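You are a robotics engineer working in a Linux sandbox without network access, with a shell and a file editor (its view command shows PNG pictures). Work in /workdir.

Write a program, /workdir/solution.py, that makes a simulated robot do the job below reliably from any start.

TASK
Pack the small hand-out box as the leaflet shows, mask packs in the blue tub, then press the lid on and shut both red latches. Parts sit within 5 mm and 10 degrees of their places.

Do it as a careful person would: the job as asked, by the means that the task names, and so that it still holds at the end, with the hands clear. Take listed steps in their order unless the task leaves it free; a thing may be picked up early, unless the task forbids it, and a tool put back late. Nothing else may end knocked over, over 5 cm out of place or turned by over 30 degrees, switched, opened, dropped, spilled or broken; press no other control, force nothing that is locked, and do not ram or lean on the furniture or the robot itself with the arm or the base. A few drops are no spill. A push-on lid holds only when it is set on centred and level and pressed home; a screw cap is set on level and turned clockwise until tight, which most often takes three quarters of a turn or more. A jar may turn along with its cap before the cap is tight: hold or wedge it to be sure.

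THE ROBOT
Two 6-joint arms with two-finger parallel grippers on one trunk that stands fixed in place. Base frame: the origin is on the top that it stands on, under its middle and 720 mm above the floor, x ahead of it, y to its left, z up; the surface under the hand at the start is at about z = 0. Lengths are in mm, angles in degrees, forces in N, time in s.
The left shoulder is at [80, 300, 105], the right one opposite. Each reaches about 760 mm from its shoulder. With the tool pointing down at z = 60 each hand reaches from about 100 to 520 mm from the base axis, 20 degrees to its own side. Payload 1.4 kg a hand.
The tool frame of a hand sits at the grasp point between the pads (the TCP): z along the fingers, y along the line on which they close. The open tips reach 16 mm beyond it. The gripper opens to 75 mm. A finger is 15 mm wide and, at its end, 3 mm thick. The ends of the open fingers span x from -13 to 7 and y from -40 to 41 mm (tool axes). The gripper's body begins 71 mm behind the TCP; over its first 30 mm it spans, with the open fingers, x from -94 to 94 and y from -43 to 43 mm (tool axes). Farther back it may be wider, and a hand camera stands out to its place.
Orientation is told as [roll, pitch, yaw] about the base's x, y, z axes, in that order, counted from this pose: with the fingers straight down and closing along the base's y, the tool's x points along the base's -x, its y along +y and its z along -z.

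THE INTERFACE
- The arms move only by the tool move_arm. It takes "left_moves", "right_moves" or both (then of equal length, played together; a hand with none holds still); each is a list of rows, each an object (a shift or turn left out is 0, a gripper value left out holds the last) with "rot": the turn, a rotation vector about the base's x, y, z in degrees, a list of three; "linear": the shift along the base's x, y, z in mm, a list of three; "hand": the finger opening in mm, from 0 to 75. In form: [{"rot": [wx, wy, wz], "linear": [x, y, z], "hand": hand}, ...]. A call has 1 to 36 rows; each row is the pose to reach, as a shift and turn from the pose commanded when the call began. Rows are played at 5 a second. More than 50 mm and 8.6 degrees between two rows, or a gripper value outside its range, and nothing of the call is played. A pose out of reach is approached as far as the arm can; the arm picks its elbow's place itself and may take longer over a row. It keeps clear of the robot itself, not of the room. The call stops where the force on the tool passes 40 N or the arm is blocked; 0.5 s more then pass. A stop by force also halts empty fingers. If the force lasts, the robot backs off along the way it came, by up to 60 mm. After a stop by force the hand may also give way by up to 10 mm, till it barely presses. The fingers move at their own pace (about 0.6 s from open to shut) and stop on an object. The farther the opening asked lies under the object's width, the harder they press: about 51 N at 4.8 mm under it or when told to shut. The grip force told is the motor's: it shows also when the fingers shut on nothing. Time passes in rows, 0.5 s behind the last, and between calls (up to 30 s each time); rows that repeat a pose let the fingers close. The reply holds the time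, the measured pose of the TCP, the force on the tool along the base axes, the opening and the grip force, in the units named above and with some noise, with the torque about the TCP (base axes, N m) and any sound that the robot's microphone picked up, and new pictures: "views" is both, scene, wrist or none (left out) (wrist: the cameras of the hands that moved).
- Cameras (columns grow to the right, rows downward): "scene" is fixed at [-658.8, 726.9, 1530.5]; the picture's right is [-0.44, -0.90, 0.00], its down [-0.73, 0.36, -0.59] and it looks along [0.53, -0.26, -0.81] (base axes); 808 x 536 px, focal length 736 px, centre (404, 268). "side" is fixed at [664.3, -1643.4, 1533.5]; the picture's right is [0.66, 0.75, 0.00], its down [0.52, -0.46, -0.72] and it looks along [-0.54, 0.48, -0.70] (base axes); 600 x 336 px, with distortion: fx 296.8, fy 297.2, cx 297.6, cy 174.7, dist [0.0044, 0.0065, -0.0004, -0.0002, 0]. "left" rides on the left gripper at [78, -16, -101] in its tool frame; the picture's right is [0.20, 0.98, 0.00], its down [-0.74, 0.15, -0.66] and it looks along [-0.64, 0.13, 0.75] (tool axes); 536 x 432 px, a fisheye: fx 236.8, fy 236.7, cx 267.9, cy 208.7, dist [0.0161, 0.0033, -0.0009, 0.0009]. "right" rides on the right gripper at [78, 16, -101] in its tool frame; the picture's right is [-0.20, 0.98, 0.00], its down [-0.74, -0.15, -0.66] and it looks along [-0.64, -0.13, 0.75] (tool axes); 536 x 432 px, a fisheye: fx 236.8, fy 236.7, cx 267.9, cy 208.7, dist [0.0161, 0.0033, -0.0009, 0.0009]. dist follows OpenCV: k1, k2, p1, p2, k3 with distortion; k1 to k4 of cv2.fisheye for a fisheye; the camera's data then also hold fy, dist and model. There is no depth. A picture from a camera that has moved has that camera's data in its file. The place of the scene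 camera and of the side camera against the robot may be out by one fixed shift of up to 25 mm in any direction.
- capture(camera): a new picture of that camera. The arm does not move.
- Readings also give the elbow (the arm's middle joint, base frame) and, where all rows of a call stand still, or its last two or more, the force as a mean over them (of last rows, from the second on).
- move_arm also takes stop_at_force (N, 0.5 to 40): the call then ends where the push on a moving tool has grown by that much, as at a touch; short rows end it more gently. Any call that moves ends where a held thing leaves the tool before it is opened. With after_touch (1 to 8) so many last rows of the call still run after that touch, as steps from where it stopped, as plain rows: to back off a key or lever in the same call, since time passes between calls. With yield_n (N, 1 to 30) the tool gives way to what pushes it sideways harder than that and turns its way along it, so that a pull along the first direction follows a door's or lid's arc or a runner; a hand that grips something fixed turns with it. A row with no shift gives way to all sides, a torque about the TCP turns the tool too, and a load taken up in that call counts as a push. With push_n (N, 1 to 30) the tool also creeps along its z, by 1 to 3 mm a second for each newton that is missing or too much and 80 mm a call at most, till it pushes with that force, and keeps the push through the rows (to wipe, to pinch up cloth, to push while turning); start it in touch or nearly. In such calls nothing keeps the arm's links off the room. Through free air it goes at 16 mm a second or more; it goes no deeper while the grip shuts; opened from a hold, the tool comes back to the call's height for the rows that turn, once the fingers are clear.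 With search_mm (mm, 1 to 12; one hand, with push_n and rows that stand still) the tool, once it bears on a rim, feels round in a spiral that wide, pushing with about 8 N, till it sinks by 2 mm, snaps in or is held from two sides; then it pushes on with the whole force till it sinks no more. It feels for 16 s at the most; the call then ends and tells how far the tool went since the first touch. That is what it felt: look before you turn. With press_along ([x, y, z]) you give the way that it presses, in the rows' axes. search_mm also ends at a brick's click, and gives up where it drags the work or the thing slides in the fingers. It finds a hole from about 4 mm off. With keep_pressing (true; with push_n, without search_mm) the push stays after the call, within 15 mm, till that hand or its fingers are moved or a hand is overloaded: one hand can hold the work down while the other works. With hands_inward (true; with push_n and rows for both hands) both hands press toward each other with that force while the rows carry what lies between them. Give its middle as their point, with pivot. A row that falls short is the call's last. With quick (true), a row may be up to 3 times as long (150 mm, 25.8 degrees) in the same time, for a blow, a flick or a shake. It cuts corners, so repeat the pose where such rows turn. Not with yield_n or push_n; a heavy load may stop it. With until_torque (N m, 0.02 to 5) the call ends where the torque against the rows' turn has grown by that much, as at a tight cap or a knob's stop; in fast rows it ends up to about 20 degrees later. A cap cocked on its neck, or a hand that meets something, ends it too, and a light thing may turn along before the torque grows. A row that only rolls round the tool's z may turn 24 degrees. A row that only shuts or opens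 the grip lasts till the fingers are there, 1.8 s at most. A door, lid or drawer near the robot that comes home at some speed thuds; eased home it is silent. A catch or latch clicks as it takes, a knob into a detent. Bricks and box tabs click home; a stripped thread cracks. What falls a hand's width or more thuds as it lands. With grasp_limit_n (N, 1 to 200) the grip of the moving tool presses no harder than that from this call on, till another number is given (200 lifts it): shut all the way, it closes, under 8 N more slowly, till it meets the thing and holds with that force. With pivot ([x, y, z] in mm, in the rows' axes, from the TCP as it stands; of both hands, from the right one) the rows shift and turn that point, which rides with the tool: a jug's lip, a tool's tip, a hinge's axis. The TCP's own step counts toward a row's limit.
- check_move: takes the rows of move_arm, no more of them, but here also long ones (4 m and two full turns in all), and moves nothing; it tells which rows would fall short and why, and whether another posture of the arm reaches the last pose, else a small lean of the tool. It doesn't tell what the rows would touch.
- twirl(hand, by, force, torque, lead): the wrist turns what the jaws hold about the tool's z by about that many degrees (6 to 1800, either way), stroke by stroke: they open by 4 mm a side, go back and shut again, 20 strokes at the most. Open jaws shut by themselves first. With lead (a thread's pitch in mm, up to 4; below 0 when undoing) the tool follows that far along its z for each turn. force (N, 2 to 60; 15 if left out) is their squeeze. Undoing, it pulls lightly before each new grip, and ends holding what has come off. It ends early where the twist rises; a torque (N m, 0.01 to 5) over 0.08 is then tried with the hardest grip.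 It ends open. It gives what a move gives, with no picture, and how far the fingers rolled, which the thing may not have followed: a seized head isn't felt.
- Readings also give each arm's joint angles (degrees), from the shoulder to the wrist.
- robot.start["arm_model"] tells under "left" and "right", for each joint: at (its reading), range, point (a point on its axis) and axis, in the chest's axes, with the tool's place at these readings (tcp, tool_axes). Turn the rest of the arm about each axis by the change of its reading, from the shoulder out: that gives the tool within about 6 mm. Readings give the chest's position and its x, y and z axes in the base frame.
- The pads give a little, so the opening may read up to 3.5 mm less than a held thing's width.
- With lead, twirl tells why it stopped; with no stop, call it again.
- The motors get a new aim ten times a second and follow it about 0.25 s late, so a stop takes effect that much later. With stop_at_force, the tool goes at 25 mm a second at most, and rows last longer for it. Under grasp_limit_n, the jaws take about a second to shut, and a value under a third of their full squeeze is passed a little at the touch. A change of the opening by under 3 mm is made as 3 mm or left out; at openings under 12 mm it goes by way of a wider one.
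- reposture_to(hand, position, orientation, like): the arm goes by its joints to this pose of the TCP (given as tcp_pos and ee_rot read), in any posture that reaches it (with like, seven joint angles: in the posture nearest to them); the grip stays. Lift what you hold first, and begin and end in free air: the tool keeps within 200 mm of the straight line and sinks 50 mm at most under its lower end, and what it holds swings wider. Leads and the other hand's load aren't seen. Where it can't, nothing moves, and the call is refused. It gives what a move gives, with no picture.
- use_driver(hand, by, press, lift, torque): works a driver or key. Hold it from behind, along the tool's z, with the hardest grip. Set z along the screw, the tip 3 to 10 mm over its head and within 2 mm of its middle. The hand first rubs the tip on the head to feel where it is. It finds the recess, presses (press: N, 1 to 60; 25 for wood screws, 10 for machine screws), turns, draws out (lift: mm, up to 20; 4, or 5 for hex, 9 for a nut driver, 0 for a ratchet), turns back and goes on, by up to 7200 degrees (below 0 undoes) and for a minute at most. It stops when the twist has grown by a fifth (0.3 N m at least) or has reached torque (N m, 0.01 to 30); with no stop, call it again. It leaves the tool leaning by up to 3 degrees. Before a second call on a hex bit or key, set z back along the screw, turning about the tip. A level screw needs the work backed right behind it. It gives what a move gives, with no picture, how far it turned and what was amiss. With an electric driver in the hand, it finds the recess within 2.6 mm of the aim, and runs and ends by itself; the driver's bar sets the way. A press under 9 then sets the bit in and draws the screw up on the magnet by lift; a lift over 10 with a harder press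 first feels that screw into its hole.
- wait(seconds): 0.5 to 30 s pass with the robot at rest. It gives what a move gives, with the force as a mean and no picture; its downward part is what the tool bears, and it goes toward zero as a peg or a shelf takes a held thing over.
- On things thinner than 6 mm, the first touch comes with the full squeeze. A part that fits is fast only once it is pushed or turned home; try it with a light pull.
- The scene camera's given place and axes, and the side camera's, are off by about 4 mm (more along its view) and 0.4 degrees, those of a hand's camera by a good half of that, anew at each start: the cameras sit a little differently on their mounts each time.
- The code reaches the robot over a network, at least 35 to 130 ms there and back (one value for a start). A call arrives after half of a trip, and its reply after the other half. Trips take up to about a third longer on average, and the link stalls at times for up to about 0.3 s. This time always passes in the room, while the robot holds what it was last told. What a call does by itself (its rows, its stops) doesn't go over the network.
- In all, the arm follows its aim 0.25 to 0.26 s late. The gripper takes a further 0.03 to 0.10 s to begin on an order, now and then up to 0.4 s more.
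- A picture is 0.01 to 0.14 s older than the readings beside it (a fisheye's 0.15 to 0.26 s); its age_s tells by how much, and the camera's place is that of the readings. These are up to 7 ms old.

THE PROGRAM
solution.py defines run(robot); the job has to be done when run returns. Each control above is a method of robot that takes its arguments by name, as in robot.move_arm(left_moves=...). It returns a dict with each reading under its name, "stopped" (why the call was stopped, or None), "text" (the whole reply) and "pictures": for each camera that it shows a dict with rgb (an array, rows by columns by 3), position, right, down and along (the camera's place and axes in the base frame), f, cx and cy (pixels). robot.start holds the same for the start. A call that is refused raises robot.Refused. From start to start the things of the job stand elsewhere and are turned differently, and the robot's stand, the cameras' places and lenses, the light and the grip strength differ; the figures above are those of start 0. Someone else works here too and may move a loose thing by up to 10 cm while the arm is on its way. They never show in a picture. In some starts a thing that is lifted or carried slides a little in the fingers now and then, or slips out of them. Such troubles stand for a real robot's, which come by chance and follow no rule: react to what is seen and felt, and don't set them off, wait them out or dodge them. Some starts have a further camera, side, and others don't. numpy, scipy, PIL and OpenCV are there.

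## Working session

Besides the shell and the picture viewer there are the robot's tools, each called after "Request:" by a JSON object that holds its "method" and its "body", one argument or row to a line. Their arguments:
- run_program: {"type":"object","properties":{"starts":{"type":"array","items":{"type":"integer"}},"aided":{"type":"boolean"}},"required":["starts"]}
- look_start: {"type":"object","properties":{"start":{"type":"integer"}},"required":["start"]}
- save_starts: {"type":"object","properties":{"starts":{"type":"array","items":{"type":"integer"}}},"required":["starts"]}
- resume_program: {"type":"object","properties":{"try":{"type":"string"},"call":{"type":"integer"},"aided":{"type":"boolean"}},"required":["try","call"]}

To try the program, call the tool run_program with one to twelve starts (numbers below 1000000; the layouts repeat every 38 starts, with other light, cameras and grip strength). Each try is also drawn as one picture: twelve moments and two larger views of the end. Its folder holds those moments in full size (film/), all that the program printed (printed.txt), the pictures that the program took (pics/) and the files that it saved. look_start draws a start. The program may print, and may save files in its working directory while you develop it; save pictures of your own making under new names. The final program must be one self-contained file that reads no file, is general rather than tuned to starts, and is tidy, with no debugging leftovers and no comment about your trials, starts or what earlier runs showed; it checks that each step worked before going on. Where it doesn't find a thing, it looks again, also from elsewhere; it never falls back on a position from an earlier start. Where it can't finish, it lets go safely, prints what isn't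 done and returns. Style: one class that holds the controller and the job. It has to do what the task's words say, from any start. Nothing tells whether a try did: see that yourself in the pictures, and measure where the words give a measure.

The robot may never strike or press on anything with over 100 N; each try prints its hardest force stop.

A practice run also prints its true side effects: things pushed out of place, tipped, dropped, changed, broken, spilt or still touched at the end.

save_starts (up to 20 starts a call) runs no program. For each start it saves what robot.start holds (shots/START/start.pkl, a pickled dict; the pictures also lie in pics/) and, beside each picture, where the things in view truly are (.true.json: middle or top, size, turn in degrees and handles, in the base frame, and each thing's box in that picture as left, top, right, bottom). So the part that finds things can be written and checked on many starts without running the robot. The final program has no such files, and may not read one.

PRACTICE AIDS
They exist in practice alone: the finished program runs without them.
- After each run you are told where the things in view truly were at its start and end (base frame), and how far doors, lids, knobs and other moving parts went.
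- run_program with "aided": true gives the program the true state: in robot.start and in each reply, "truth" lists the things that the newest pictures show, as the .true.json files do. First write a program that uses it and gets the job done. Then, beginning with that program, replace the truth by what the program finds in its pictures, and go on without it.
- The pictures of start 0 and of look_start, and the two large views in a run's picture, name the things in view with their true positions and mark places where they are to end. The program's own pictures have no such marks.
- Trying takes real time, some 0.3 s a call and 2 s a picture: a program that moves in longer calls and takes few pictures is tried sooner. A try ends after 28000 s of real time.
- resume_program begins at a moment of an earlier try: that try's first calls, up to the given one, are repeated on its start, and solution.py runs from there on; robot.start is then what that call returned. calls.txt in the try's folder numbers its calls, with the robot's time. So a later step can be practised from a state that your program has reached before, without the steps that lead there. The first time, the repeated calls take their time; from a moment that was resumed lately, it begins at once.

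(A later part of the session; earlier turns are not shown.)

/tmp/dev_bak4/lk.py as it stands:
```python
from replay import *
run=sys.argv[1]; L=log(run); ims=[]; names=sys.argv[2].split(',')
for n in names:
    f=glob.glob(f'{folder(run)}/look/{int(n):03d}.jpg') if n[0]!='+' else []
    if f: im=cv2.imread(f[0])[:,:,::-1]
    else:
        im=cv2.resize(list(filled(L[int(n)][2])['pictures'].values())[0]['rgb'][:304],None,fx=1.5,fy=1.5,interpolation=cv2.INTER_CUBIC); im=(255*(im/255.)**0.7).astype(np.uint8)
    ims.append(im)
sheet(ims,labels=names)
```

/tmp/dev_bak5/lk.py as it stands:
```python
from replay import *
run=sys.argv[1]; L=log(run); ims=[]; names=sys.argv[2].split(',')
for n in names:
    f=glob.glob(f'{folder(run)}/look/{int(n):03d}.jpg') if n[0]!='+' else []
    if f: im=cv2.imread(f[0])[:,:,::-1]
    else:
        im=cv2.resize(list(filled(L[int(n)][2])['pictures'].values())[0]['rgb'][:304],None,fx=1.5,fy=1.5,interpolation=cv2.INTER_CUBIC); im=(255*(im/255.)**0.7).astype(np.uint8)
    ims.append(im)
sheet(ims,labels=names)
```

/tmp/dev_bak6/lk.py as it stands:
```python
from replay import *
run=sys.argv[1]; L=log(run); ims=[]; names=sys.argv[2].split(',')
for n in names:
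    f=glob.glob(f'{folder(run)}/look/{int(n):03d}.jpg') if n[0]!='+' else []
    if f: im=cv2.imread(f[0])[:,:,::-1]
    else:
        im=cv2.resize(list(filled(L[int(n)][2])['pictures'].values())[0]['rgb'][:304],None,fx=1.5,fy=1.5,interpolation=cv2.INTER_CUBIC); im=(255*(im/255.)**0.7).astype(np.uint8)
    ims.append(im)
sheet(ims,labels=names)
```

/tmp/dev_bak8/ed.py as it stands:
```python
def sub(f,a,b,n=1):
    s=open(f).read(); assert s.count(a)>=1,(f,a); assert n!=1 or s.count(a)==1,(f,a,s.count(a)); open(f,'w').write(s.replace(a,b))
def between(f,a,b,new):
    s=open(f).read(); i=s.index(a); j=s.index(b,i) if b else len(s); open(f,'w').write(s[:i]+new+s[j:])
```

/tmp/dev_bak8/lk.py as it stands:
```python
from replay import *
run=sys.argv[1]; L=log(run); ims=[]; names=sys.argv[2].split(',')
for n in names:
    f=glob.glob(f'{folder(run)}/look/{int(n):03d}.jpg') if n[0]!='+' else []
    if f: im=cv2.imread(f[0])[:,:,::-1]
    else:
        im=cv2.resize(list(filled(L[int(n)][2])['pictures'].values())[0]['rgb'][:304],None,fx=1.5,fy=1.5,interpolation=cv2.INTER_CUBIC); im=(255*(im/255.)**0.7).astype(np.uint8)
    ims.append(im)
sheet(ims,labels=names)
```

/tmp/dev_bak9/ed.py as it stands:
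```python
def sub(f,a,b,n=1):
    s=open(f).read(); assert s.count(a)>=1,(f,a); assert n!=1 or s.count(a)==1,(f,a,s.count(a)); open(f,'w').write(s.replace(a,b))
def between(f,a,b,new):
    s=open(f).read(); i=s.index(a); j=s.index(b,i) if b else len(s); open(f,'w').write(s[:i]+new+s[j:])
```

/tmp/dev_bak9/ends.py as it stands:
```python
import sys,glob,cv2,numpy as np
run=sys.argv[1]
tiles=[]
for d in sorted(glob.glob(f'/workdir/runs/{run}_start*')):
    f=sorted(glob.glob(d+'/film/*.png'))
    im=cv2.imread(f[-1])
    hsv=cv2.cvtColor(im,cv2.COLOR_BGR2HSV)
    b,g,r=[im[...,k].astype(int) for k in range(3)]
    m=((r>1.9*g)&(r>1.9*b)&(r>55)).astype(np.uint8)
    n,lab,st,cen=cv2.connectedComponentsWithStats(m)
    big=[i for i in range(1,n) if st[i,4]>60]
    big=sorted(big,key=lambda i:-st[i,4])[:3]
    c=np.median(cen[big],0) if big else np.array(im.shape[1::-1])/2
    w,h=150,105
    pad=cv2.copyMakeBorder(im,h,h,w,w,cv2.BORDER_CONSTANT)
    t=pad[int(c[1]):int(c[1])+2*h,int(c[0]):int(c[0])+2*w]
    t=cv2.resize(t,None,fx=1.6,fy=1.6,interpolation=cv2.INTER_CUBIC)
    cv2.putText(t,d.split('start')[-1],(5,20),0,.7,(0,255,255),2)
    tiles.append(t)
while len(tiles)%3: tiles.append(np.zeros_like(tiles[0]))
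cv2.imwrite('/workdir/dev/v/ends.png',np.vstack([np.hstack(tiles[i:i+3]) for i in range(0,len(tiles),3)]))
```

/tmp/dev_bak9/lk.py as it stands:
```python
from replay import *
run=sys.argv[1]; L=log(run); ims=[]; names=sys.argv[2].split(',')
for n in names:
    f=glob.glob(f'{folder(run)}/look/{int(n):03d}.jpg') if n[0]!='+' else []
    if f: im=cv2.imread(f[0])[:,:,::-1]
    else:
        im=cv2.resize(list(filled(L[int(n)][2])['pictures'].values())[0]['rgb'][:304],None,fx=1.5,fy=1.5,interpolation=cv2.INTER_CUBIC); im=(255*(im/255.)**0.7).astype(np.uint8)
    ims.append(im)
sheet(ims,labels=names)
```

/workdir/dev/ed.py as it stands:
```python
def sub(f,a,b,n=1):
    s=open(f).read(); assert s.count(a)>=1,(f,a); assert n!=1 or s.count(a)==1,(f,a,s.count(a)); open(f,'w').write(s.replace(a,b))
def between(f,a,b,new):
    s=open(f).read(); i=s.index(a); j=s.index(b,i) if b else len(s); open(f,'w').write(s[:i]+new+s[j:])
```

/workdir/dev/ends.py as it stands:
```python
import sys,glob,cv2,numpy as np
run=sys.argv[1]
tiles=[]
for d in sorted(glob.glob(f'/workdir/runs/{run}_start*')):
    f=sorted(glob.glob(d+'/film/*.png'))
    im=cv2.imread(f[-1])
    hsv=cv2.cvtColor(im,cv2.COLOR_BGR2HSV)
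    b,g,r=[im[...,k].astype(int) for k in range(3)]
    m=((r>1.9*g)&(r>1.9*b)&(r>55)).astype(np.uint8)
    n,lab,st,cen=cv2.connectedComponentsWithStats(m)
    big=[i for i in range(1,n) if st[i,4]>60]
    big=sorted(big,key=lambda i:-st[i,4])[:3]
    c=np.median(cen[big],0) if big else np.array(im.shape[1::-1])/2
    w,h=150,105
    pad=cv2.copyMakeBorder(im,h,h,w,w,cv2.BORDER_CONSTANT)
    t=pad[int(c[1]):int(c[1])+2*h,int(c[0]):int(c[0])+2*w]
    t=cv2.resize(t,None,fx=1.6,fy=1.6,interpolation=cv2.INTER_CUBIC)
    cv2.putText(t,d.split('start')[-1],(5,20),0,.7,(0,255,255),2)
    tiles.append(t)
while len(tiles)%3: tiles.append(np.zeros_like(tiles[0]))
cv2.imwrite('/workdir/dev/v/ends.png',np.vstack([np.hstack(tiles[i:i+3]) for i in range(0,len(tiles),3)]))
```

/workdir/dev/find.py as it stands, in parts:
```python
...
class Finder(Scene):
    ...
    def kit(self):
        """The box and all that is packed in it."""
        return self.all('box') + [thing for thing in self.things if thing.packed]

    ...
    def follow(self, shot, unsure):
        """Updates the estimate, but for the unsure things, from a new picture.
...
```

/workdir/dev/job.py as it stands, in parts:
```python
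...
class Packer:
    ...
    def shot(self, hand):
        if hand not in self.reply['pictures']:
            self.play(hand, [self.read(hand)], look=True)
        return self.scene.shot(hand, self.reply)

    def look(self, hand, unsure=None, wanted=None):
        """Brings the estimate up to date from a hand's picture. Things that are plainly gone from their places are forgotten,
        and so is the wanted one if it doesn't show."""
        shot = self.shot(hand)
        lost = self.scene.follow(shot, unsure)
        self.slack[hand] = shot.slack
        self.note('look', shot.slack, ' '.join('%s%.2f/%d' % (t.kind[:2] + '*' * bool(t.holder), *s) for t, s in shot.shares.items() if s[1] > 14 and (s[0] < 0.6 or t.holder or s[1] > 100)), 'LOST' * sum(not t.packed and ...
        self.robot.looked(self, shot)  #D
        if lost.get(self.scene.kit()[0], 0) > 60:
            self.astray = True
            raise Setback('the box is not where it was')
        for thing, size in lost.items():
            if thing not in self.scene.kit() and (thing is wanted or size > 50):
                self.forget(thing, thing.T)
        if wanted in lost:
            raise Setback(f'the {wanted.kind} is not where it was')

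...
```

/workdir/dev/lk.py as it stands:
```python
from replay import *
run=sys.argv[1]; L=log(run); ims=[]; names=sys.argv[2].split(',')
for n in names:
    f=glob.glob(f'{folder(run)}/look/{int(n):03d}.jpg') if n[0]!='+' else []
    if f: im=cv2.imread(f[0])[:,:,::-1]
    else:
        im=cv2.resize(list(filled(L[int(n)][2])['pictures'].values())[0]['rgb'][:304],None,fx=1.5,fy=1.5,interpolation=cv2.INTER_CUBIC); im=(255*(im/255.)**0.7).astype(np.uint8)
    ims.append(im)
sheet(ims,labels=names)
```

```bash
cd /workdir/dev; python3 lk.py 041_start266 215,247,24,29; python3 ends.py 041; grep -h -o "bo0\.[0-2][0-9]/[0-9]*" ../runs/03[5-9]*/notes.txt ../runs/04*/notes.txt | awk -F/ '$2>45' | sort -t/ -k2 -n | tr '\n' ' '
```

```text
bo0.17/50 bo0.21/62 bo0.24/69 bo0.08/77 bo0.27/82 Traceback (most recent call last):
  File "/workdir/dev/lk.py", line 7, in <module>
    im=cv2.resize(list(filled(L[int(n)][2])['pictures'].values())[0]['rgb'][:304],None,fx=1.5,fy=1.5,interpolation=cv2.INTER_CUBIC); im=(255*(im/255.)**0.7).astype(np.uint8)
                  ~~~~~~~~~~~~~~~~~~~~~~~~~~~~~~~~~~~~~~~~~~~~~~~^^^
IndexError: list index out of range
```

View /workdir/v/a.png

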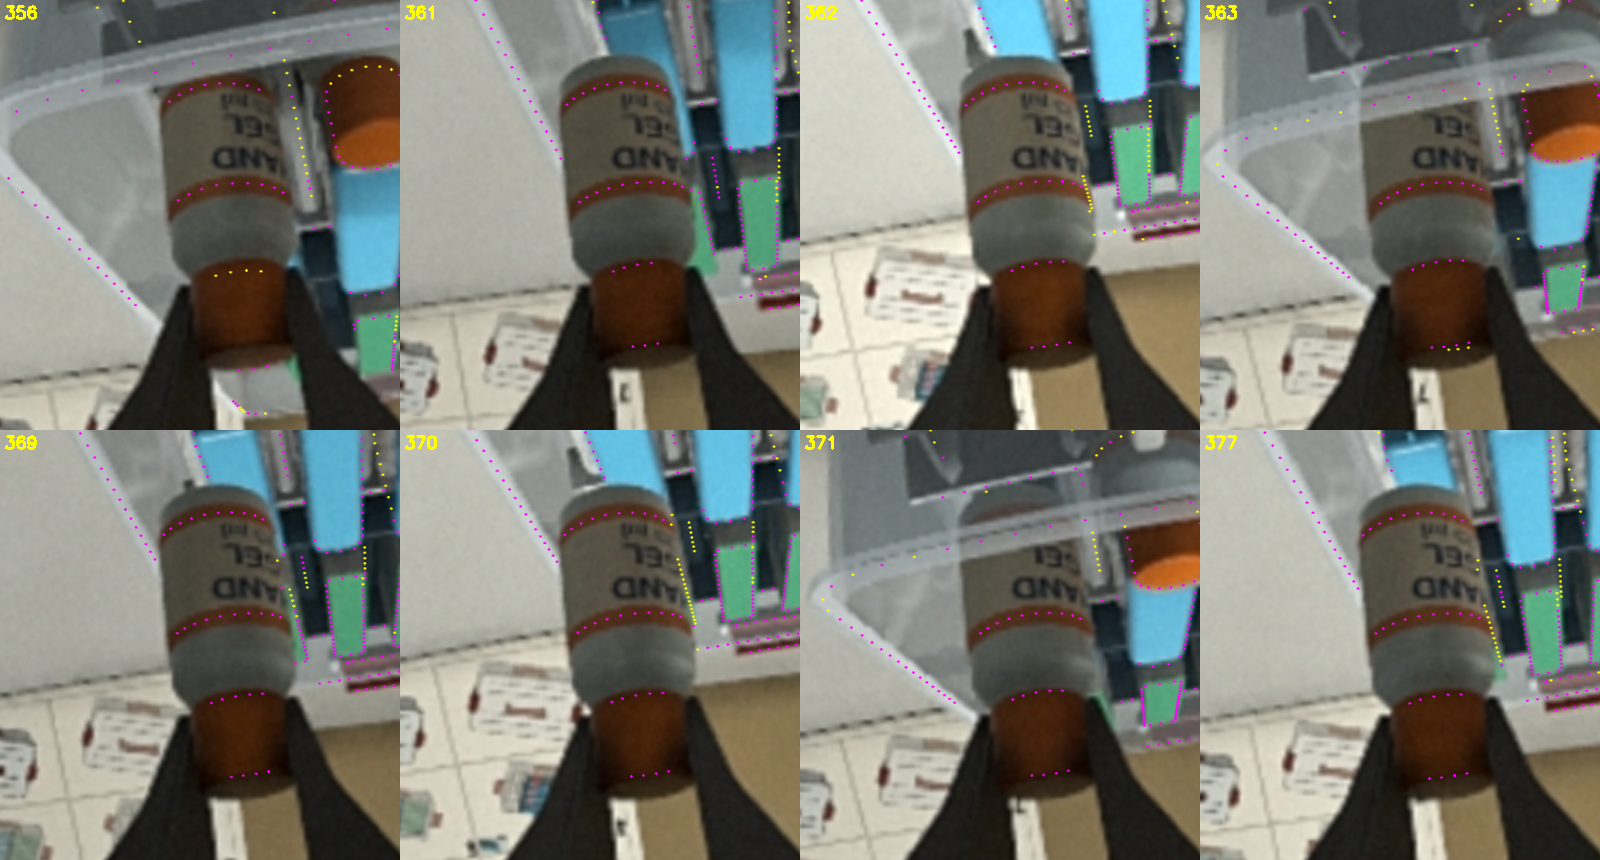

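View /workdir/dev/v/ends.png

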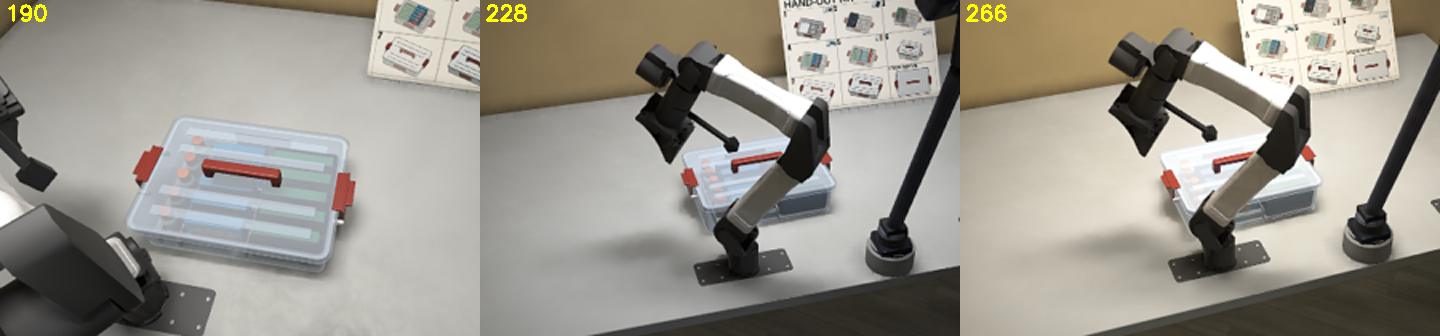

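```bash
cd /workdir/dev; python3 lk.py 041_start266 215,247; cp ../v/a.png /tmp/a1.png; python3 lk.py 036_start128 21,22; python3 -c "
import cv2,numpy as np
cv2.imwrite('/workdir/v/a.png',np.vstack([cv2.imread('/tmp/a1.png'),cv2.imread('/workdir/v/a.png')]))"; grep -E "^21[0-9] |^24[5-9] " ../runs/041_start266/notes.txt | cut -c1-160
```

```text
210 639    leant [ 0.4 -3.7  0.   0.8  0.1  0.8]
211 640 stop stopped in row 5 (left hand): the force on the tool changed by as much as was asked;  [ 0.2 -3.7  3.4  0.2 -0.2  0.4] [-3.0, 2.6, -0.7]
211 640    down -4 [ 0.4 -3.5 -0.7  0.2 -0.2  0.4]
213 644 look [-0.1  0.   0.2  0.  -0.  -0. ] bo0.81/242 ma0.58/19 wi0.54/62 wi0.48/60 
213 644 rests [ 0.1 -2.2  0.4] 0.6 True ([31, -17, -5], 0.91, 58)
213 644 ==== bottle left 1.7 lean 0 at [ 0.  0. 58.] [434.1 103.6] -> [103.2 -34.    4. ] 
214 649 look [-0.1 -0.   0.   0.  -0.  -0. ] bo0.39/61 
215 652 look [-0.1  0.  -0.1 -0.  -0.1 -0. ] bo0.24/69 LOST
215 652 SETBACK the box is not where it was 
218 665 ==== bottle left 1.7 lean 0 at [ 0.  0. 58.] [412.4  39. ] -> [103.2 -34.    4. ] 
245 743 look [-0.2 -0.  -0.  -0.  -0.1  0. ] bo0.65/140 li0.67/139 
245 743 rests [ 0.6 -0.8  0.3] 0.1 True ([24], 0.91, 35)
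245 743 ==== bottle left 4.3 lean 0 at [ 0.  0. 58.] [434.2 103.8] -> [103.2   0.    4. ] 
246 747 look [-0.1  0.1 -0.1 -0.1 -0.   0. ] bo0.31/59 
247 750 look [-0.1  0.  -0.1 -0.  -0.  -0. ] bo0.21/62 LOST
247 750 SETBACK the box is not where it was 
```

View /workdir/v/a.png

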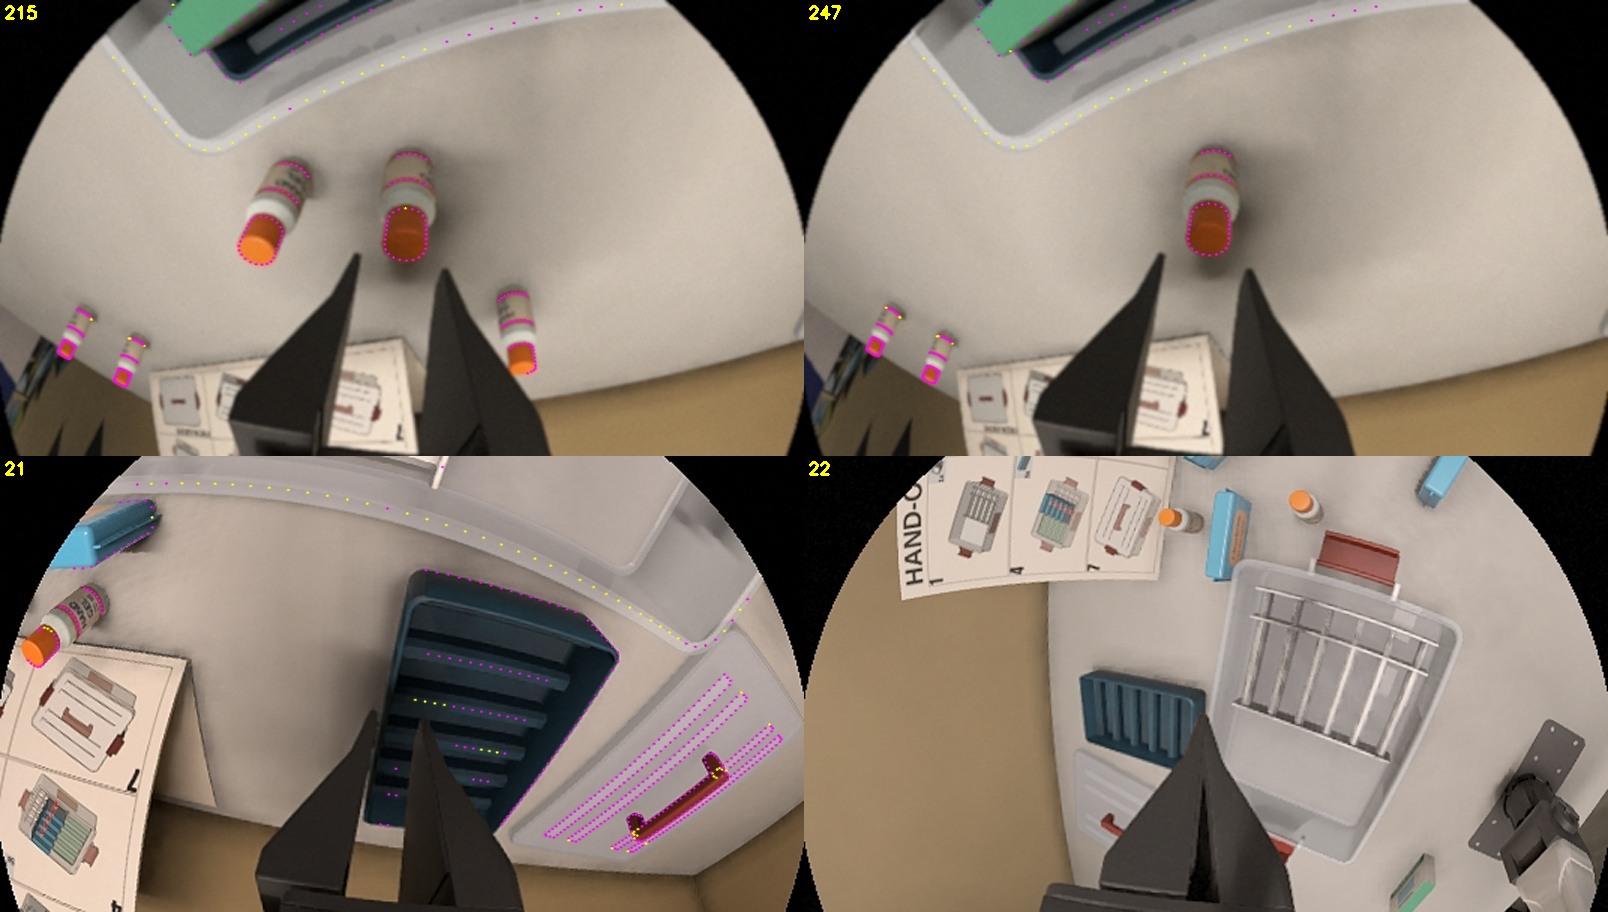

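```bash
cd /workdir/dev; cat > /tmp/e6.py <<'EOF'
from ed import *
sub('job.py', '''        if lost.get(self.scene.kit()[0], 0) > 60:
''', '''        if kit[0] in lost and sum(lost.get(thing, 0) for thing in kit) > 110:
''')
sub('job.py', '''        shot = self.shot(hand)
        lost = self.scene.follow(shot, unsure)
''', '''        shot, kit = self.shot(hand), self.scene.kit()
        lost = self.scene.follow(shot, unsure)
''')
sub('job.py', "if thing not in self.scene.kit() and (thing is wanted or size > 50):", "if thing not in kit and (thing is wanted or size > 50):")
EOF
PYTHONPATH=. python3 /tmp/e6.py; sed -n '/def look/,/def forget/p' job.py; grep -n "" ../runs/041_start266/notes.txt | sed -n '/==== room/,/==== tub/p' | head -30 | cut -c1-170
```

```text
    def look(self, hand, unsure=None, wanted=None):
        """Brings the estimate up to date from a hand's picture. Things that are plainly gone from their places are forgotten,
        and so is the wanted one if it doesn't show."""
        shot, kit = self.shot(hand), self.scene.kit()
        lost = self.scene.follow(shot, unsure)
        self.slack[hand] = shot.slack
        self.note('look', shot.slack, ' '.join('%s%.2f/%d' % (t.kind[:2] + '*' * bool(t.holder), *s) for t, s in shot.shares.items() if s[1] > 14 and (s[0] < 0.6 or t.holder or s[1] > 100)), 'LOST' * sum(not t.packed and (t is wanted or s > 50) for t, s in lost.items()))  #D
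        self.robot.looked(self, shot)  #D
        if kit[0] in lost and sum(lost.get(thing, 0) for thing in kit) > 110:
            self.astray = True
            raise Setback('the box is not where it was')
        for thing, size in lost.items():
            if thing not in kit and (thing is wanted or size > 50):
                self.forget(thing, thing.T)
        if wanted in lost:
            raise Setback(f'the {wanted.kind} is not where it was')

    def forget(self, thing, T):
2:19 66 ==== room left -4.0 [   0. -104.   70.] [18. -6.  0.  0.  0.  0.]
3:21 86 look [ 0.  -0.1 -0.1  0.1 -0.  -0. ] bo0.80/267 tu0.95/146 
4:22 89 look [-0.1 -0.1  0.1  0.  -0.   0. ] bo0.79/261 tu0.95/148 
5:22 89    over [ 0.  -0.6 -0.1 -0.   0.3  0.3]
6:23 91    line [ 0.   0.8 -1.1  0.1  0.2 -0.3]
7:24 93    at [ 0.3  0.1  0.5 -0.2 -0.5 -0.4]
8:27 98 dragged [-2.3  1.3  2.3  0.2  0.7  0.1]
9:29 102 look [-0.1 -0.1 -0.1  0.  -0.1 -0. ] bo0.87/247 tu0.95/164 
10:29 102 ==== tub left 5.5 lean 0 at [54. 18. 37.] [535.6 255.4] -> [-79.   0.   4.] 
```

```bash
cd /workdir/dev; python3 build.py devrun; rm -rf /tmp/dev_bak10; mkdir /tmp/dev_bak10; cp shapes.py see.py find.py plan.py job.py core.py devrun.py replay.py /tmp/dev_bak10
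```

```text
(no output)
```

Request:
{"method": "run_program", "body": {
  "starts": [155,156,157,158,159,160,161,162,163,164,165,166]
}}

```text
start 155: the simulator could not run this start; take another

start 156: the program ran to its end; ended at 956 s after 292 calls; force stops 0; side effects: none; picture: runs/042_start156/film.png
truly, at the start (base frame, mm): hand-out box middle [248.0, 17.0, 38.0], turned 102.0 degrees; mask tub middle [631.0, 37.0, 22.0], turned 133.0 degrees; face mask pack middle [305.0, 237.0, 28.0], turned -14.0 degrees; pocket wipes pack middle [404.0, -267.0, 28.0], turned 59.0 degrees; pocket gel bottle middle [461.0, 64.0, 33.0], turned -175.0 degrees; face mask pack middle [319.0, 288.0, 28.0], turned -6.0 degrees; pocket wipes pack middle [234.0, -328.0, 28.0], turned 68.0 degrees; pocket gel bottle middle [414.0, -415.0, 33.0], turned 14.0 degrees; face mask pack middle [331.0, 404.0, 28.0], turned -60.0 degrees; pocket wipes pack middle [480.0, -409.0, 28.0], turned 61.0 degrees; pocket gel bottle middle [422.0, -45.0, 33.0], turned -113.0 degrees; face mask pack middle [338.0, 558.0, 28.0], turned 119.0 degrees; pocket wipes pack middle [531.0, -193.0, 28.0], turned -77.0 degrees; pocket gel bottle middle [478.0, -202.0, 33.0], turned -110.0 degrees; face mask pack middle [149.0, 410.0, 28.0], turned 128.0 degrees; pocket wipes pack middle [313.0, -425.0, 28.0], turned -169.0 degrees
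truly, at the end (base frame, mm): hand-out box middle [247.0, 15.0, 38.0], turned 102.0 degrees; mask tub middle [265.0, -66.0, 26.0], turned 103.0 degrees; face mask pack middle [265.0, -67.0, 36.0], turned -77.0 degrees; pocket wipes pack middle [241.0, 46.0, 32.0], turned 102.0 degrees; pocket gel bottle middle [225.0, 115.0, 37.0], turned 139.0 degrees; face mask pack middle [232.0, -73.0, 36.0], turned -77.0 degrees; pocket wipes pack middle [173.0, 31.0, 32.0], turned 102.0 degrees; pocket gel bottle middle [192.0, 110.0, 37.0], turned 127.0 degrees; face mask pack middle [200.0, -81.0, 36.0], turned -77.0 degrees; pocket wipes pack middle [274.0, 53.0, 32.0], turned 102.0 degrees; pocket gel bottle middle [291.0, 129.0, 37.0], turned -146.0 degrees; face mask pack middle [297.0, -58.0, 36.0], turned -77.0 degrees; pocket wipes pack middle [307.0, 61.0, 32.0], turned -78.0 degrees; pocket gel bottle middle [159.0, 102.0, 37.0], turned -21.0 degrees; face mask pack middle [331.0, -52.0, 36.0], turned -78.0 degrees; pocket wipes pack middle [207.0, 39.0, 32.0], turned -78.0 degrees
The box is packed and shut.

start 157: the simulator could not run this start; take another

start 158: the simulator could not run this start; take another

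start 159: the program did not end by itself; ended at 68 s after 19 calls; force stops 0; side effects: none; picture: runs/042_start159/film.png
truly, at the start (base frame, mm): hand-out box middle [264.0, 143.0, 38.0], turned 94.0 degrees; mask tub middle [653.0, 259.0, 22.0], turned 163.0 degrees; face mask pack middle [397.0, 514.0, 28.0], turned -89.0 degrees; pocket wipes pack middle [464.0, 185.0, 28.0], turned 8.0 degrees; pocket gel bottle middle [474.0, -187.0, 33.0], turned -97.0 degrees; face mask pack middle [227.0, 374.0, 28.0], turned 16.0 degrees; pocket wipes pack middle [480.0, -20.0, 28.0], turned 133.0 degrees; pocket gel bottle middle [344.0, -109.0, 33.0], turned 71.0 degrees; face mask pack middle [264.0, 484.0, 28.0], turned 101.0 degrees; pocket wipes pack middle [324.0, -251.0, 28.0], turned 87.0 degrees; pocket gel bottle middle [141.0, -194.0, 33.0], turned -28.0 degrees; face mask pack middle [166.0, 675.0, 28.0], turned -19.0 degrees; pocket wipes pack middle [401.0, -267.0, 28.0], turned -61.0 degrees; pocket gel bottle middle [480.0, -132.0, 33.0], turned 136.0 degrees; face mask pack middle [394.0, 710.0, 28.0], turned 80.0 degrees; pocket wipes pack middle [191.0, -122.0, 28.0], turned -14.0 degrees
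truly, at the end (base frame, mm): hand-out box middle [264.0, 143.0, 38.0], turned 94.0 degrees; mask tub middle [653.0, 259.0, 22.0], turned 163.0 degrees; face mask pack middle [397.0, 514.0, 28.0], turned -89.0 degrees; pocket wipes pack middle [464.0, 185.0, 28.0], turned 8.0 degrees; pocket gel bottle middle [474.0, -187.0, 33.0], turned -97.0 degrees; face mask pack middle [227.0, 374.0, 28.0], turned 16.0 degrees; pocket wipes pack middle [480.0, -20.0, 28.0], turned 133.0 degrees; pocket gel bottle middle [344.0, -109.0, 33.0], turned 71.0 degrees; face mask pack middle [264.0, 484.0, 28.0], turned 101.0 degrees; pocket wipes pack middle [324.0, -251.0, 28.0], turned 87.0 degrees; pocket gel bottle middle [141.0, -194.0, 33.0], turned -28.0 degrees; face mask pack middle [166.0, 675.0, 28.0], turned -19.0 degrees; pocket wipes pack middle [401.0, -267.0, 28.0], turned -61.0 degrees; pocket gel bottle middle [480.0, -132.0, 33.0], turned 136.0 degrees; face mask pack middle [394.0, 710.0, 28.0], turned 80.0 degrees; pocket wipes pack middle [191.0, -122.0, 28.0], turned -14.0 degrees

start 160: the simulator could not run this start; take another

start 161: the program ran to its end; ended at 1127 s after 341 calls; force stops 0; side effects: none; picture: runs/042_start161/film.png
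truly, at the start (base frame, mm): hand-out box middle [238.0, 1.0, 38.0], turned 178.0 degrees; mask tub middle [541.0, 95.0, 22.0], turned -81.0 degrees; face mask pack middle [239.0, 509.0, 28.0], turned -164.0 degrees; pocket wipes pack middle [436.0, -236.0, 28.0], turned -163.0 degrees; pocket gel bottle middle [417.0, -148.0, 33.0], turned -113.0 degrees; face mask pack middle [193.0, 188.0, 28.0], turned -60.0 degrees; pocket wipes pack middle [262.0, -447.0, 28.0], turned -24.0 degrees; pocket gel bottle middle [508.0, -17.0, 33.0], turned 87.0 degrees; face mask pack middle [350.0, 245.0, 28.0], turned -163.0 degrees; pocket wipes pack middle [440.0, -433.0, 28.0], turned 70.0 degrees; pocket gel bottle middle [525.0, -400.0, 33.0], turned 156.0 degrees; face mask pack middle [305.0, 371.0, 28.0], turned -12.0 degrees; pocket wipes pack middle [380.0, -341.0, 28.0], turned -170.0 degrees; pocket gel bottle middle [498.0, -168.0, 33.0], turned -3.0 degrees; face mask pack middle [322.0, 426.0, 28.0], turned 12.0 degrees; pocket wipes pack middle [515.0, -315.0, 28.0], turned -37.0 degrees
truly, at the end (base frame, mm): hand-out box middle [237.0, 0.0, 38.0], turned 178.0 degrees; mask tub middle [318.0, -5.0, 26.0], turned 178.0 degrees; face mask pack middle [316.0, -39.0, 36.0], turned 178.0 degrees; pocket wipes pack middle [207.0, 35.0, 32.0], turned 179.0 degrees; pocket gel bottle middle [133.0, 4.0, 37.0], turned -52.0 degrees; face mask pack middle [317.0, -74.0, 36.0], turned 178.0 degrees; pocket wipes pack middle [204.0, -33.0, 32.0], turned -2.0 degrees; pocket gel bottle middle [131.0, -64.0, 37.0], turned 145.0 degrees; face mask pack middle [319.0, -5.0, 36.0], turned 178.0 degrees; pocket wipes pack middle [202.0, -67.0, 32.0], turned 178.0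 degrees; pocket gel bottle middle [136.0, 72.0, 37.0], turned -97.0 degrees; face mask pack middle [321.0, 62.0, 36.0], turned -2.0 degrees; pocket wipes pack middle [205.0, 1.0, 32.0], turned 179.0 degrees; pocket gel bottle middle [135.0, 37.0, 37.0], turned 73.0 degrees; face mask pack middle [320.0, 29.0, 36.0], turned -2.0 degrees; pocket wipes pack middle [207.0, 69.0, 32.0], turned -2.0 degrees
The box is packed and shut.

start 162: the simulator could not run this start; take another

start 163: the program did not end by itself; ended at 67 s after 19 calls; force stops 0; side effects: none; picture: runs/042_start163/film.png
truly, at the start (base frame, mm): hand-out box middle [288.0, 146.0, 38.0], turned -85.0 degrees; mask tub middle [529.0, 270.0, 22.0], turned 11.0 degrees; face mask pack middle [167.0, 421.0, 28.0], turned 9.0 degrees; pocket wipes pack middle [394.0, -347.0, 28.0], turned -31.0 degrees; pocket gel bottle middle [530.0, 27.0, 33.0], turned -65.0 degrees; face mask pack middle [338.0, 735.0, 28.0], turned -160.0 degrees; pocket wipes pack middle [384.0, -107.0, 28.0], turned -20.0 degrees; pocket gel bottle middle [413.0, -187.0, 33.0], turned 84.0 degrees; face mask pack middle [240.0, 552.0, 28.0], turned 4.0 degrees; pocket wipes pack middle [148.0, -209.0, 28.0], turned -60.0 degrees; pocket gel bottle middle [478.0, 95.0, 33.0], turned -179.0 degrees; face mask pack middle [302.0, 601.0, 28.0], turned -7.0 degrees; pocket wipes pack middle [333.0, -209.0, 28.0], turned -178.0 degrees; pocket gel bottle middle [532.0, 86.0, 33.0], turned -97.0 degrees; face mask pack middle [312.0, 667.0, 28.0], turned 7.0 degrees; pocket wipes pack middle [504.0, -211.0, 28.0], turned 64.0 degrees
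truly, at the end (base frame, mm): hand-out box middle [288.0, 146.0, 38.0], turned -85.0 degrees; mask tub middle [529.0, 270.0, 22.0], turned 11.0 degrees; face mask pack middle [167.0, 421.0, 28.0], turned 9.0 degrees; pocket wipes pack middle [394.0, -347.0, 28.0], turned -31.0 degrees; pocket gel bottle middle [530.0, 27.0, 33.0], turned -65.0 degrees; face mask pack middle [338.0, 735.0, 28.0], turned -160.0 degrees; pocket wipes pack middle [384.0, -107.0, 28.0], turned -20.0 degrees; pocket gel bottle middle [413.0, -187.0, 33.0], turned 84.0 degrees; face mask pack middle [240.0, 552.0, 28.0], turned 4.0 degrees; pocket wipes pack middle [148.0, -209.0, 28.0], turned -60.0 degrees; pocket gel bottle middle [478.0, 95.0, 33.0], turned -179.0 degrees; face mask pack middle [302.0, 601.0, 28.0], turned -7.0 degrees; pocket wipes pack middle [333.0, -209.0, 28.0], turned -178.0 degrees; pocket gel bottle middle [532.0, 86.0, 33.0], turned -97.0 degrees; face mask pack middle [312.0, 667.0, 28.0], turned 7.0 degrees; pocket wipes pack middle [504.0, -211.0, 28.0], turned 64.0 degrees

start 164: the simulator could not run this start; take another

start 165: the program ran to its end; ended at 1159 s after 340 calls; force stops 0; side effects: none; picture: runs/042_start165/film.png
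truly, at the start (base frame, mm): hand-out box middle [308.0, 212.0, 38.0], turned -87.0 degrees; mask tub middle [575.0, 204.0, 22.0], turned -64.0 degrees; face mask pack middle [206.0, 437.0, 28.0], turned 37.0 degrees; pocket wipes pack middle [445.0, -231.0, 28.0], turned 80.0 degrees; pocket gel bottle middle [503.0, -243.0, 33.0], turned 159.0 degrees; face mask pack middle [371.0, 435.0, 28.0], turned 20.0 degrees; pocket wipes pack middle [494.0, 48.0, 28.0], turned 27.0 degrees; pocket gel bottle middle [191.0, -135.0, 33.0], turned 170.0 degrees; face mask pack middle [288.0, 672.0, 28.0], turned -10.0 degrees; pocket wipes pack middle [327.0, -113.0, 28.0], turned 12.0 degrees; pocket gel bottle middle [369.0, -327.0, 33.0], turned -33.0 degrees; face mask pack middle [216.0, 566.0, 28.0], turned 27.0 degrees; pocket wipes pack middle [164.0, -217.0, 28.0], turned -123.0 degrees; pocket gel bottle middle [509.0, -44.0, 33.0], turned 66.0 degrees; face mask pack middle [373.0, 709.0, 28.0], turned 93.0 degrees; pocket wipes pack middle [430.0, -78.0, 28.0], turned 86.0 degrees
truly, at the end (base frame, mm): hand-out box middle [305.0, 200.0, 38.0], turned -86.0 degrees; mask tub middle [300.0, 281.0, 26.0], turned -86.0 degrees; face mask pack middle [300.0, 279.0, 36.0], turned -86.0 degrees; pocket wipes pack middle [376.0, 173.0, 32.0], turned 94.0 degrees; pocket gel bottle middle [346.0, 100.0, 37.0], turned -140.0 degrees; face mask pack middle [265.0, 277.0, 36.0], turned -86.0 degrees; pocket wipes pack middle [274.0, 164.0, 32.0], turned -86.0 degrees; pocket gel bottle middle [279.0, 96.0, 37.0], turned 164.0 degrees; face mask pack middle [367.0, 286.0, 36.0], turned -86.0 degrees; pocket wipes pack middle [239.0, 163.0, 32.0], turned 94.0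 degrees; pocket gel bottle middle [244.0, 94.0, 37.0], turned 62.0 degrees; face mask pack middle [333.0, 283.0, 36.0], turned -86.0 degrees; pocket wipes pack middle [342.0, 171.0, 32.0], turned -86.0 degrees; pocket gel bottle middle [380.0, 103.0, 37.0], turned 108.0 degrees; face mask pack middle [231.0, 274.0, 36.0], turned -86.0 degrees; pocket wipes pack middle [308.0, 168.0, 32.0], turned 94.0 degrees
Setback: the box is not where it was
Setback: the box is not where it was
Setback: the box is not where it was
Setback: the box is not where it was
Setback: the box is not where it was
Setback: the box is not where it was
Setback: the box is not where it was
Setback: the box is not where it was
Setback: the box is not where it was
Not done: latch

start 166: the simulator could not run this start; take another
```

```bash
df -h /workdir /tmp; free -m; du -sh /workdir/runs; ps aux --sort=-%cpu | head -8 | cut -c1-200; ls -la /workdir/runs/042_start159 /workdir/runs/042_start163; ls -d /workdir/runs/042*; cat /workdir/runs/042_start159/printed.txt; cat /workdir/runs/042_start159/notes.txt
```

```text
Filesystem      Size  Used Avail Use% Mounted on
/dev/vda        252G   21G   61G  26% /
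/dev/vda        252G   21G   61G  26% /
               total        used        free      shared  buff/cache   available
Mem:            3984         373        3120          13         745        3611
Swap:              0           0           0
18G	/workdir/runs
USER       PID %CPU %MEM    VSZ   RSS TTY      STAT START   TIME COMMAND
root         1  0.4  0.3  67428 15336 ?        S<Ll Dec30   7:01 /process_api --firecracker-init --addr 0.0.0.0:2024 --max-ws-buffer-size 32768 --block-local-connections --log-vsock-port 5002 --contro
root     22145  0.3  0.0      0     0 ?        I    20:19   0:05 [kdamond.0]
root     11007  0.0  0.0      0     0 ?        I    20:37   0:00 [kworker/1:1-mm_percpu_wq]
root     27023  0.0  0.0      0     0 ?        I    20:22   0:01 [kworker/0:1-cgroup_pidlist_destroy]
root      5320  0.0  0.0      0     0 ?        I    20:32   0:00 [kworker/1:0-mm_percpu_wq]
root        51  0.0  0.0      0     0 ?        S    Dec30   0:53 [kswapd0]
/workdir/runs/042_start159:
total 1492
drwxr-xr-x   7 agent agent    4096 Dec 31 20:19 .
drwxr-xr-x 131 agent agent    4096 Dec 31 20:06 ..
-rw-r--r--   1 agent agent     350 Jan  1  1970 calls.txt
drwxr-xr-x   2 agent agent    4096 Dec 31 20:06 ck
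drwxr-xr-x   2 agent agent    4096 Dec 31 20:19 film
-rw-r--r--   1 agent agent 1282397 Jan  1  1970 film.png
-rw-r--r--   1 agent agent   65828 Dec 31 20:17 log.pkl
drwxr-xr-x   2 agent agent    4096 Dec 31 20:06 look
drwxr-xr-x   2 agent agent    4096 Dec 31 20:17 pics
-rw-r--r--   1 agent agent       0 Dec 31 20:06 printed.txt
drwxr-xr-x   2 agent agent    4096 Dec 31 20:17 snap
-rw-r--r--   1 agent agent  133553 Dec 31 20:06 solution.py

/workdir/runs/042_start163:
total 1400
drwxr-xr-x   7 agent agent    4096 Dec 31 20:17 .
drwxr-xr-x 131 agent agent    4096 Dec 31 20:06 ..
-rw-r--r--   1 agent agent     350 Jan  1  1970 calls.txt
drwxr-xr-x   2 agent agent    4096 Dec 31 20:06 ck
drwxr-xr-x   2 agent agent    4096 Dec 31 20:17 film
-rw-r--r--   1 agent agent 1192746 Jan  1  1970 film.png
-rw-r--r--   1 agent agent   65984 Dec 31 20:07 log.pkl
drwxr-xr-x   2 agent agent    4096 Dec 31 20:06 look
drwxr-xr-x   2 agent agent    4096 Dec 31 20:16 pics
-rw-r--r--   1 agent agent       0 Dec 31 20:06 printed.txt
drwxr-xr-x   2 agent agent    4096 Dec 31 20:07 snap
-rw-r--r--   1 agent agent  133553 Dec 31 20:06 solution.py
/workdir/runs/042_start155
/workdir/runs/042_start156
/workdir/runs/042_start157
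/workdir/runs/042_start158
/workdir/runs/042_start159
/workdir/runs/042_start160
/workdir/runs/042_start161
/workdir/runs/042_start162
/workdir/runs/042_start163
/workdir/runs/042_start164
/workdir/runs/042_start165
/workdir/runs/042_start166cat: /workdir/runs/042_start159/notes.txt: No such file or directory
```

```bash
cd /workdir/dev; sed -n '/==== lid/,$p' ../runs/042_start165/notes.txt | grep -v "changed by as much" | cut -c1-170 | head -90
```

```text
254 836 ==== lid left 3.3 lean 0 at [ 0.  0. 31.] [607.6 493.6] -> [ 0.   0.  70.2] 
256 847 look [ 0.   0.   0.  -0.   0.1  0. ] li0.90/426 
257 850 look [ 0.  0.  0. -0.  0. -0.] li0.85/508 
257 850    over [ 0.6  1.7  0.3 -0.  -0.2  0.2]
258 853    line [-0.9  0.2 -1.3 -0.   0.1 -0.1]
259 856    at [ 0.8 -0.5  3.5  0.  -0.1 -0.2]
260 858    at [-0.9 -0.4 -2.6 -0.   0.2 -0.2]
261 859 grip 17.4 54.9
262 865 look [ 0.  0.  0.  0.  0. -0.] li*0.47/537 
262 865    in hand [-0.8  0.1 -1.1  0.1 -0.3 -0.1] 17.4 
264 872 look [0. 0. 0. 0. 0. 0.] li*0.63/540 
264 872    in hand [-0.2  0.   0.1 -0.1 -0.   0.1] 17.4 
264 872    over [ 1.9 -2.  24.3 -0.3 -0.6 -0.1]
265 876    line [-0.4 -0.3  1.  -0.3  0.1  0.1]
266 TEXT ['heard: snap']
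266 879    lid at 0 [-1.  -1.1  1.6 -0.4 -0.1  0.2]
269 884 look [ 0. -0.  0. -0. -0. -0.]  
269 884 rests [ 0.4 -1.9  0.1] 0.4 True ([147], 0.79, 329)
269 884 ==== latch left [302.7 372.4]
270 891 look [ 0. -0. -0.  0.  0. -0.] li0.86/140 
270 891 latch -14.0 [-1.5  0.5  0. ] 1.0
276 906    swung 37.3 [-2.6  0.6  1.9] [1.5 6.6 0.7]
278 913 look [ 0.   0.  -0.1 -0.  -0.   0. ] li0.90/238 
278 913 latch 58.5 [0.  0.5 0. ] 0.9
278 913 ==== latch right [317.   37.6]
280 920 look [0. 0. 0. 0. 0. 0.] li0.18/316 
280 920 SETBACK the box is not where it was 
283 935 ==== latch left [298.9 367.7]
285 942 look [-0.  0.  0.  0. -0. -0.] li0.86/124 
285 942 latch 60.5 [1. 2. 0.] 1.0
291 958    swung 37.3 [ 1.5 -0.6 -2. ] [ 2.6  4.3 -0.6]
293 964 look [ 0.  0. -0. -0.  0. -0.] li0.94/256 
293 964 latch 80.0 [-0.5  0.5  0. ] 0.9
294 967    line [ 0.4  1.   0.8  0.  -0.  -0.1]
295 969    touch [-1.2  1.5  3. ]
296 971    press 7 0 [-1.8 -0.4  3.2] [ 0.  -0.2 -0.7  0.4  0.2 -0.2]
297 973    press 11 1.0 [ 1.6  0.7 10.4] [-0.2 -2.1 -2.1 -0.5  0.2 -0.1]
298 TEXT ['heard: click']
298 975    press 15 1.1 [-0.4  1.7  8.9] [-0.8 -3.9 -2.5 -0.8  0.5 -0.3]
300 978 look [-0.  -0.   0.1  0.  -0.   0. ] li0.93/243 
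300 978 latch 89.5 [-0.5  0.5  0. ] 0.9
300 978 ==== latch right [315.1  37.4]
302 986 look [0. 0. 0. 0. 0. 0.] li0.21/313 
302 986 SETBACK the box is not where it was 
305 1000 ==== latch right [317.   43.1]
306 1004 look [0. 0. 0. 0. 0. 0.] li0.19/319 
306 1004 SETBACK the box is not where it was 
309 1018 ==== latch right [317.4  42.6]
310 1023 look [0. 0. 0. 0. 0. 0.] li0.17/318 
310 1023 SETBACK the box is not where it was 
313 1037 ==== latch right [316.9  43. ]
314 1041 look [0. 0. 0. 0. 0. 0.] li0.19/319 
314 1041 SETBACK the box is not where it was 
319 1064 ==== latch right [319.3  39.5]
321 1073 look [0. 0. 0. 0. 0. 0.] li0.19/320 
321 1073 SETBACK the box is not where it was 
324 1087 ==== latch right [317.8  42.8]
325 1091 look [0. 0. 0. 0. 0. 0.] li0.17/320 
325 1091 SETBACK the box is not where it was 
330 1114 ==== latch right [319.1  39.5]
332 1123 look [0. 0. 0. 0. 0. 0.] li0.24/314 
332 1123 SETBACK the box is not where it was 
335 1137 ==== latch right [317.1  41.5]
336 1141 look [0. 0. 0. 0. 0. 0.] li0.27/317 
336 1141 SETBACK the box is not where it was 
```

```bash
cd /workdir/dev; python3 lk.py 042_start165 278,280,302,310,+281,+282
```

```text
Traceback (most recent call last):
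  File "/workdir/dev/lk.py", line 7, in <module>
    im=cv2.resize(list(filled(L[int(n)][2])['pictures'].values())[0]['rgb'][:304],None,fx=1.5,fy=1.5,interpolation=cv2.INTER_CUBIC); im=(255*(im/255.)**0.7).astype(np.uint8)
                  ~~~~~~~~~~~~~~~~~~~~~~~~~~~~~~~~~~~~~~~~~~~~~~~^^^
IndexError: list index out of range
```

View /workdir/v/a.png

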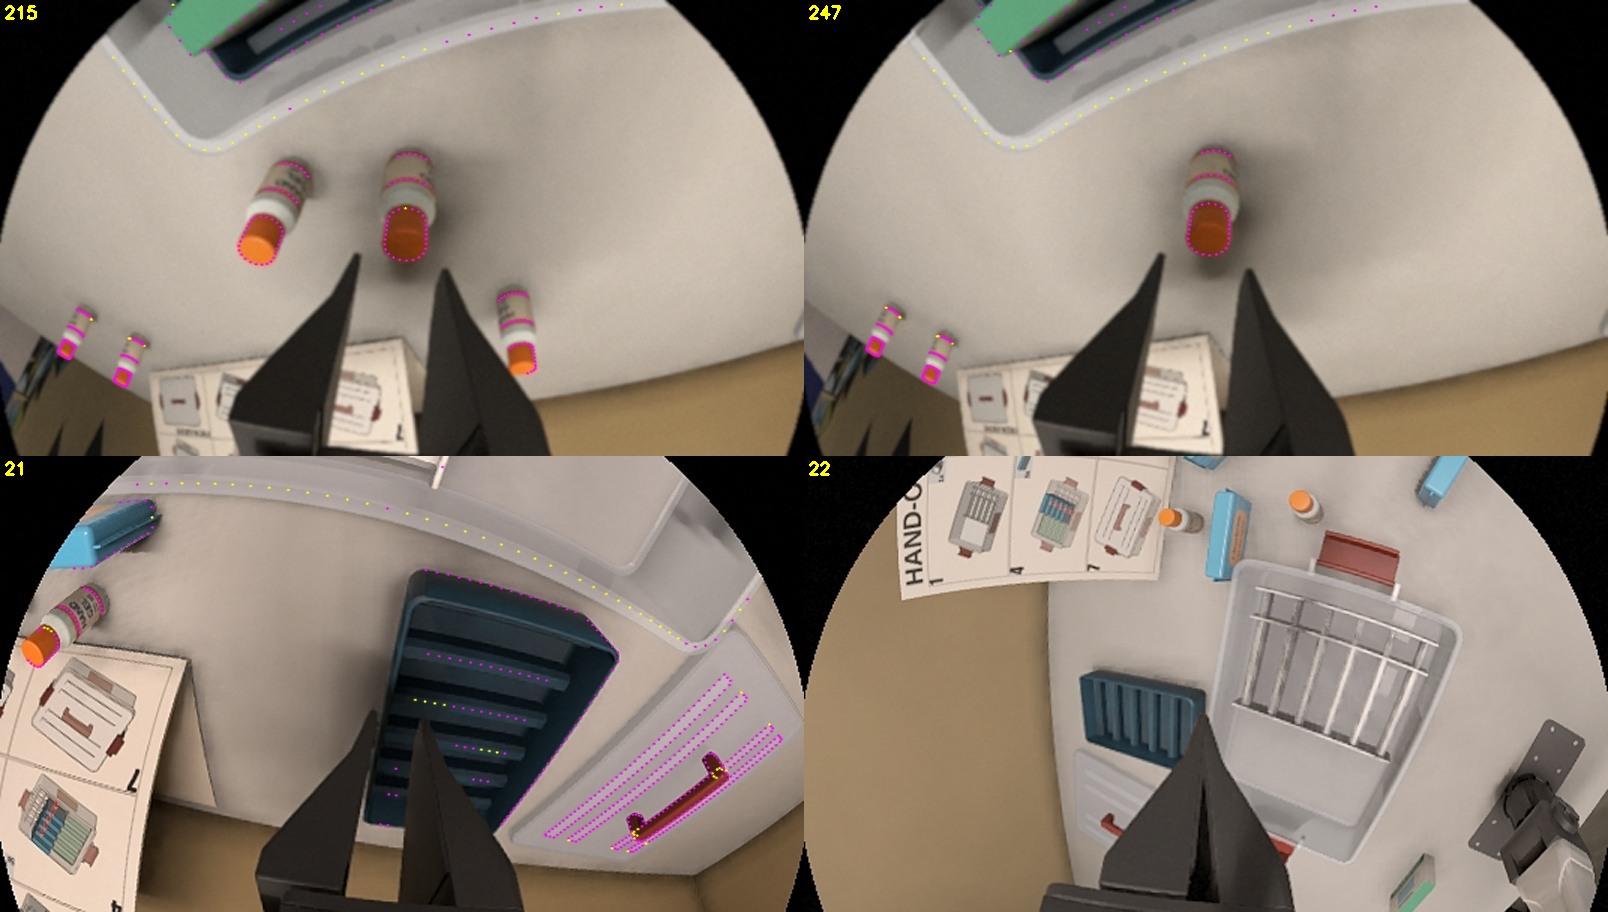

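```bash
cd /workdir/dev; python3 - <<'EOF'
from ed import *
sub('lk.py',"names=sys.argv[2].split(',')","names=[n for n in sys.argv[2].split(',') if L[int(n)][2]['pictures']]")
EOF
python3 lk.py 042_start165 278,280,+280,302,310,+281,+282,+283
```

```text
(no output)
```

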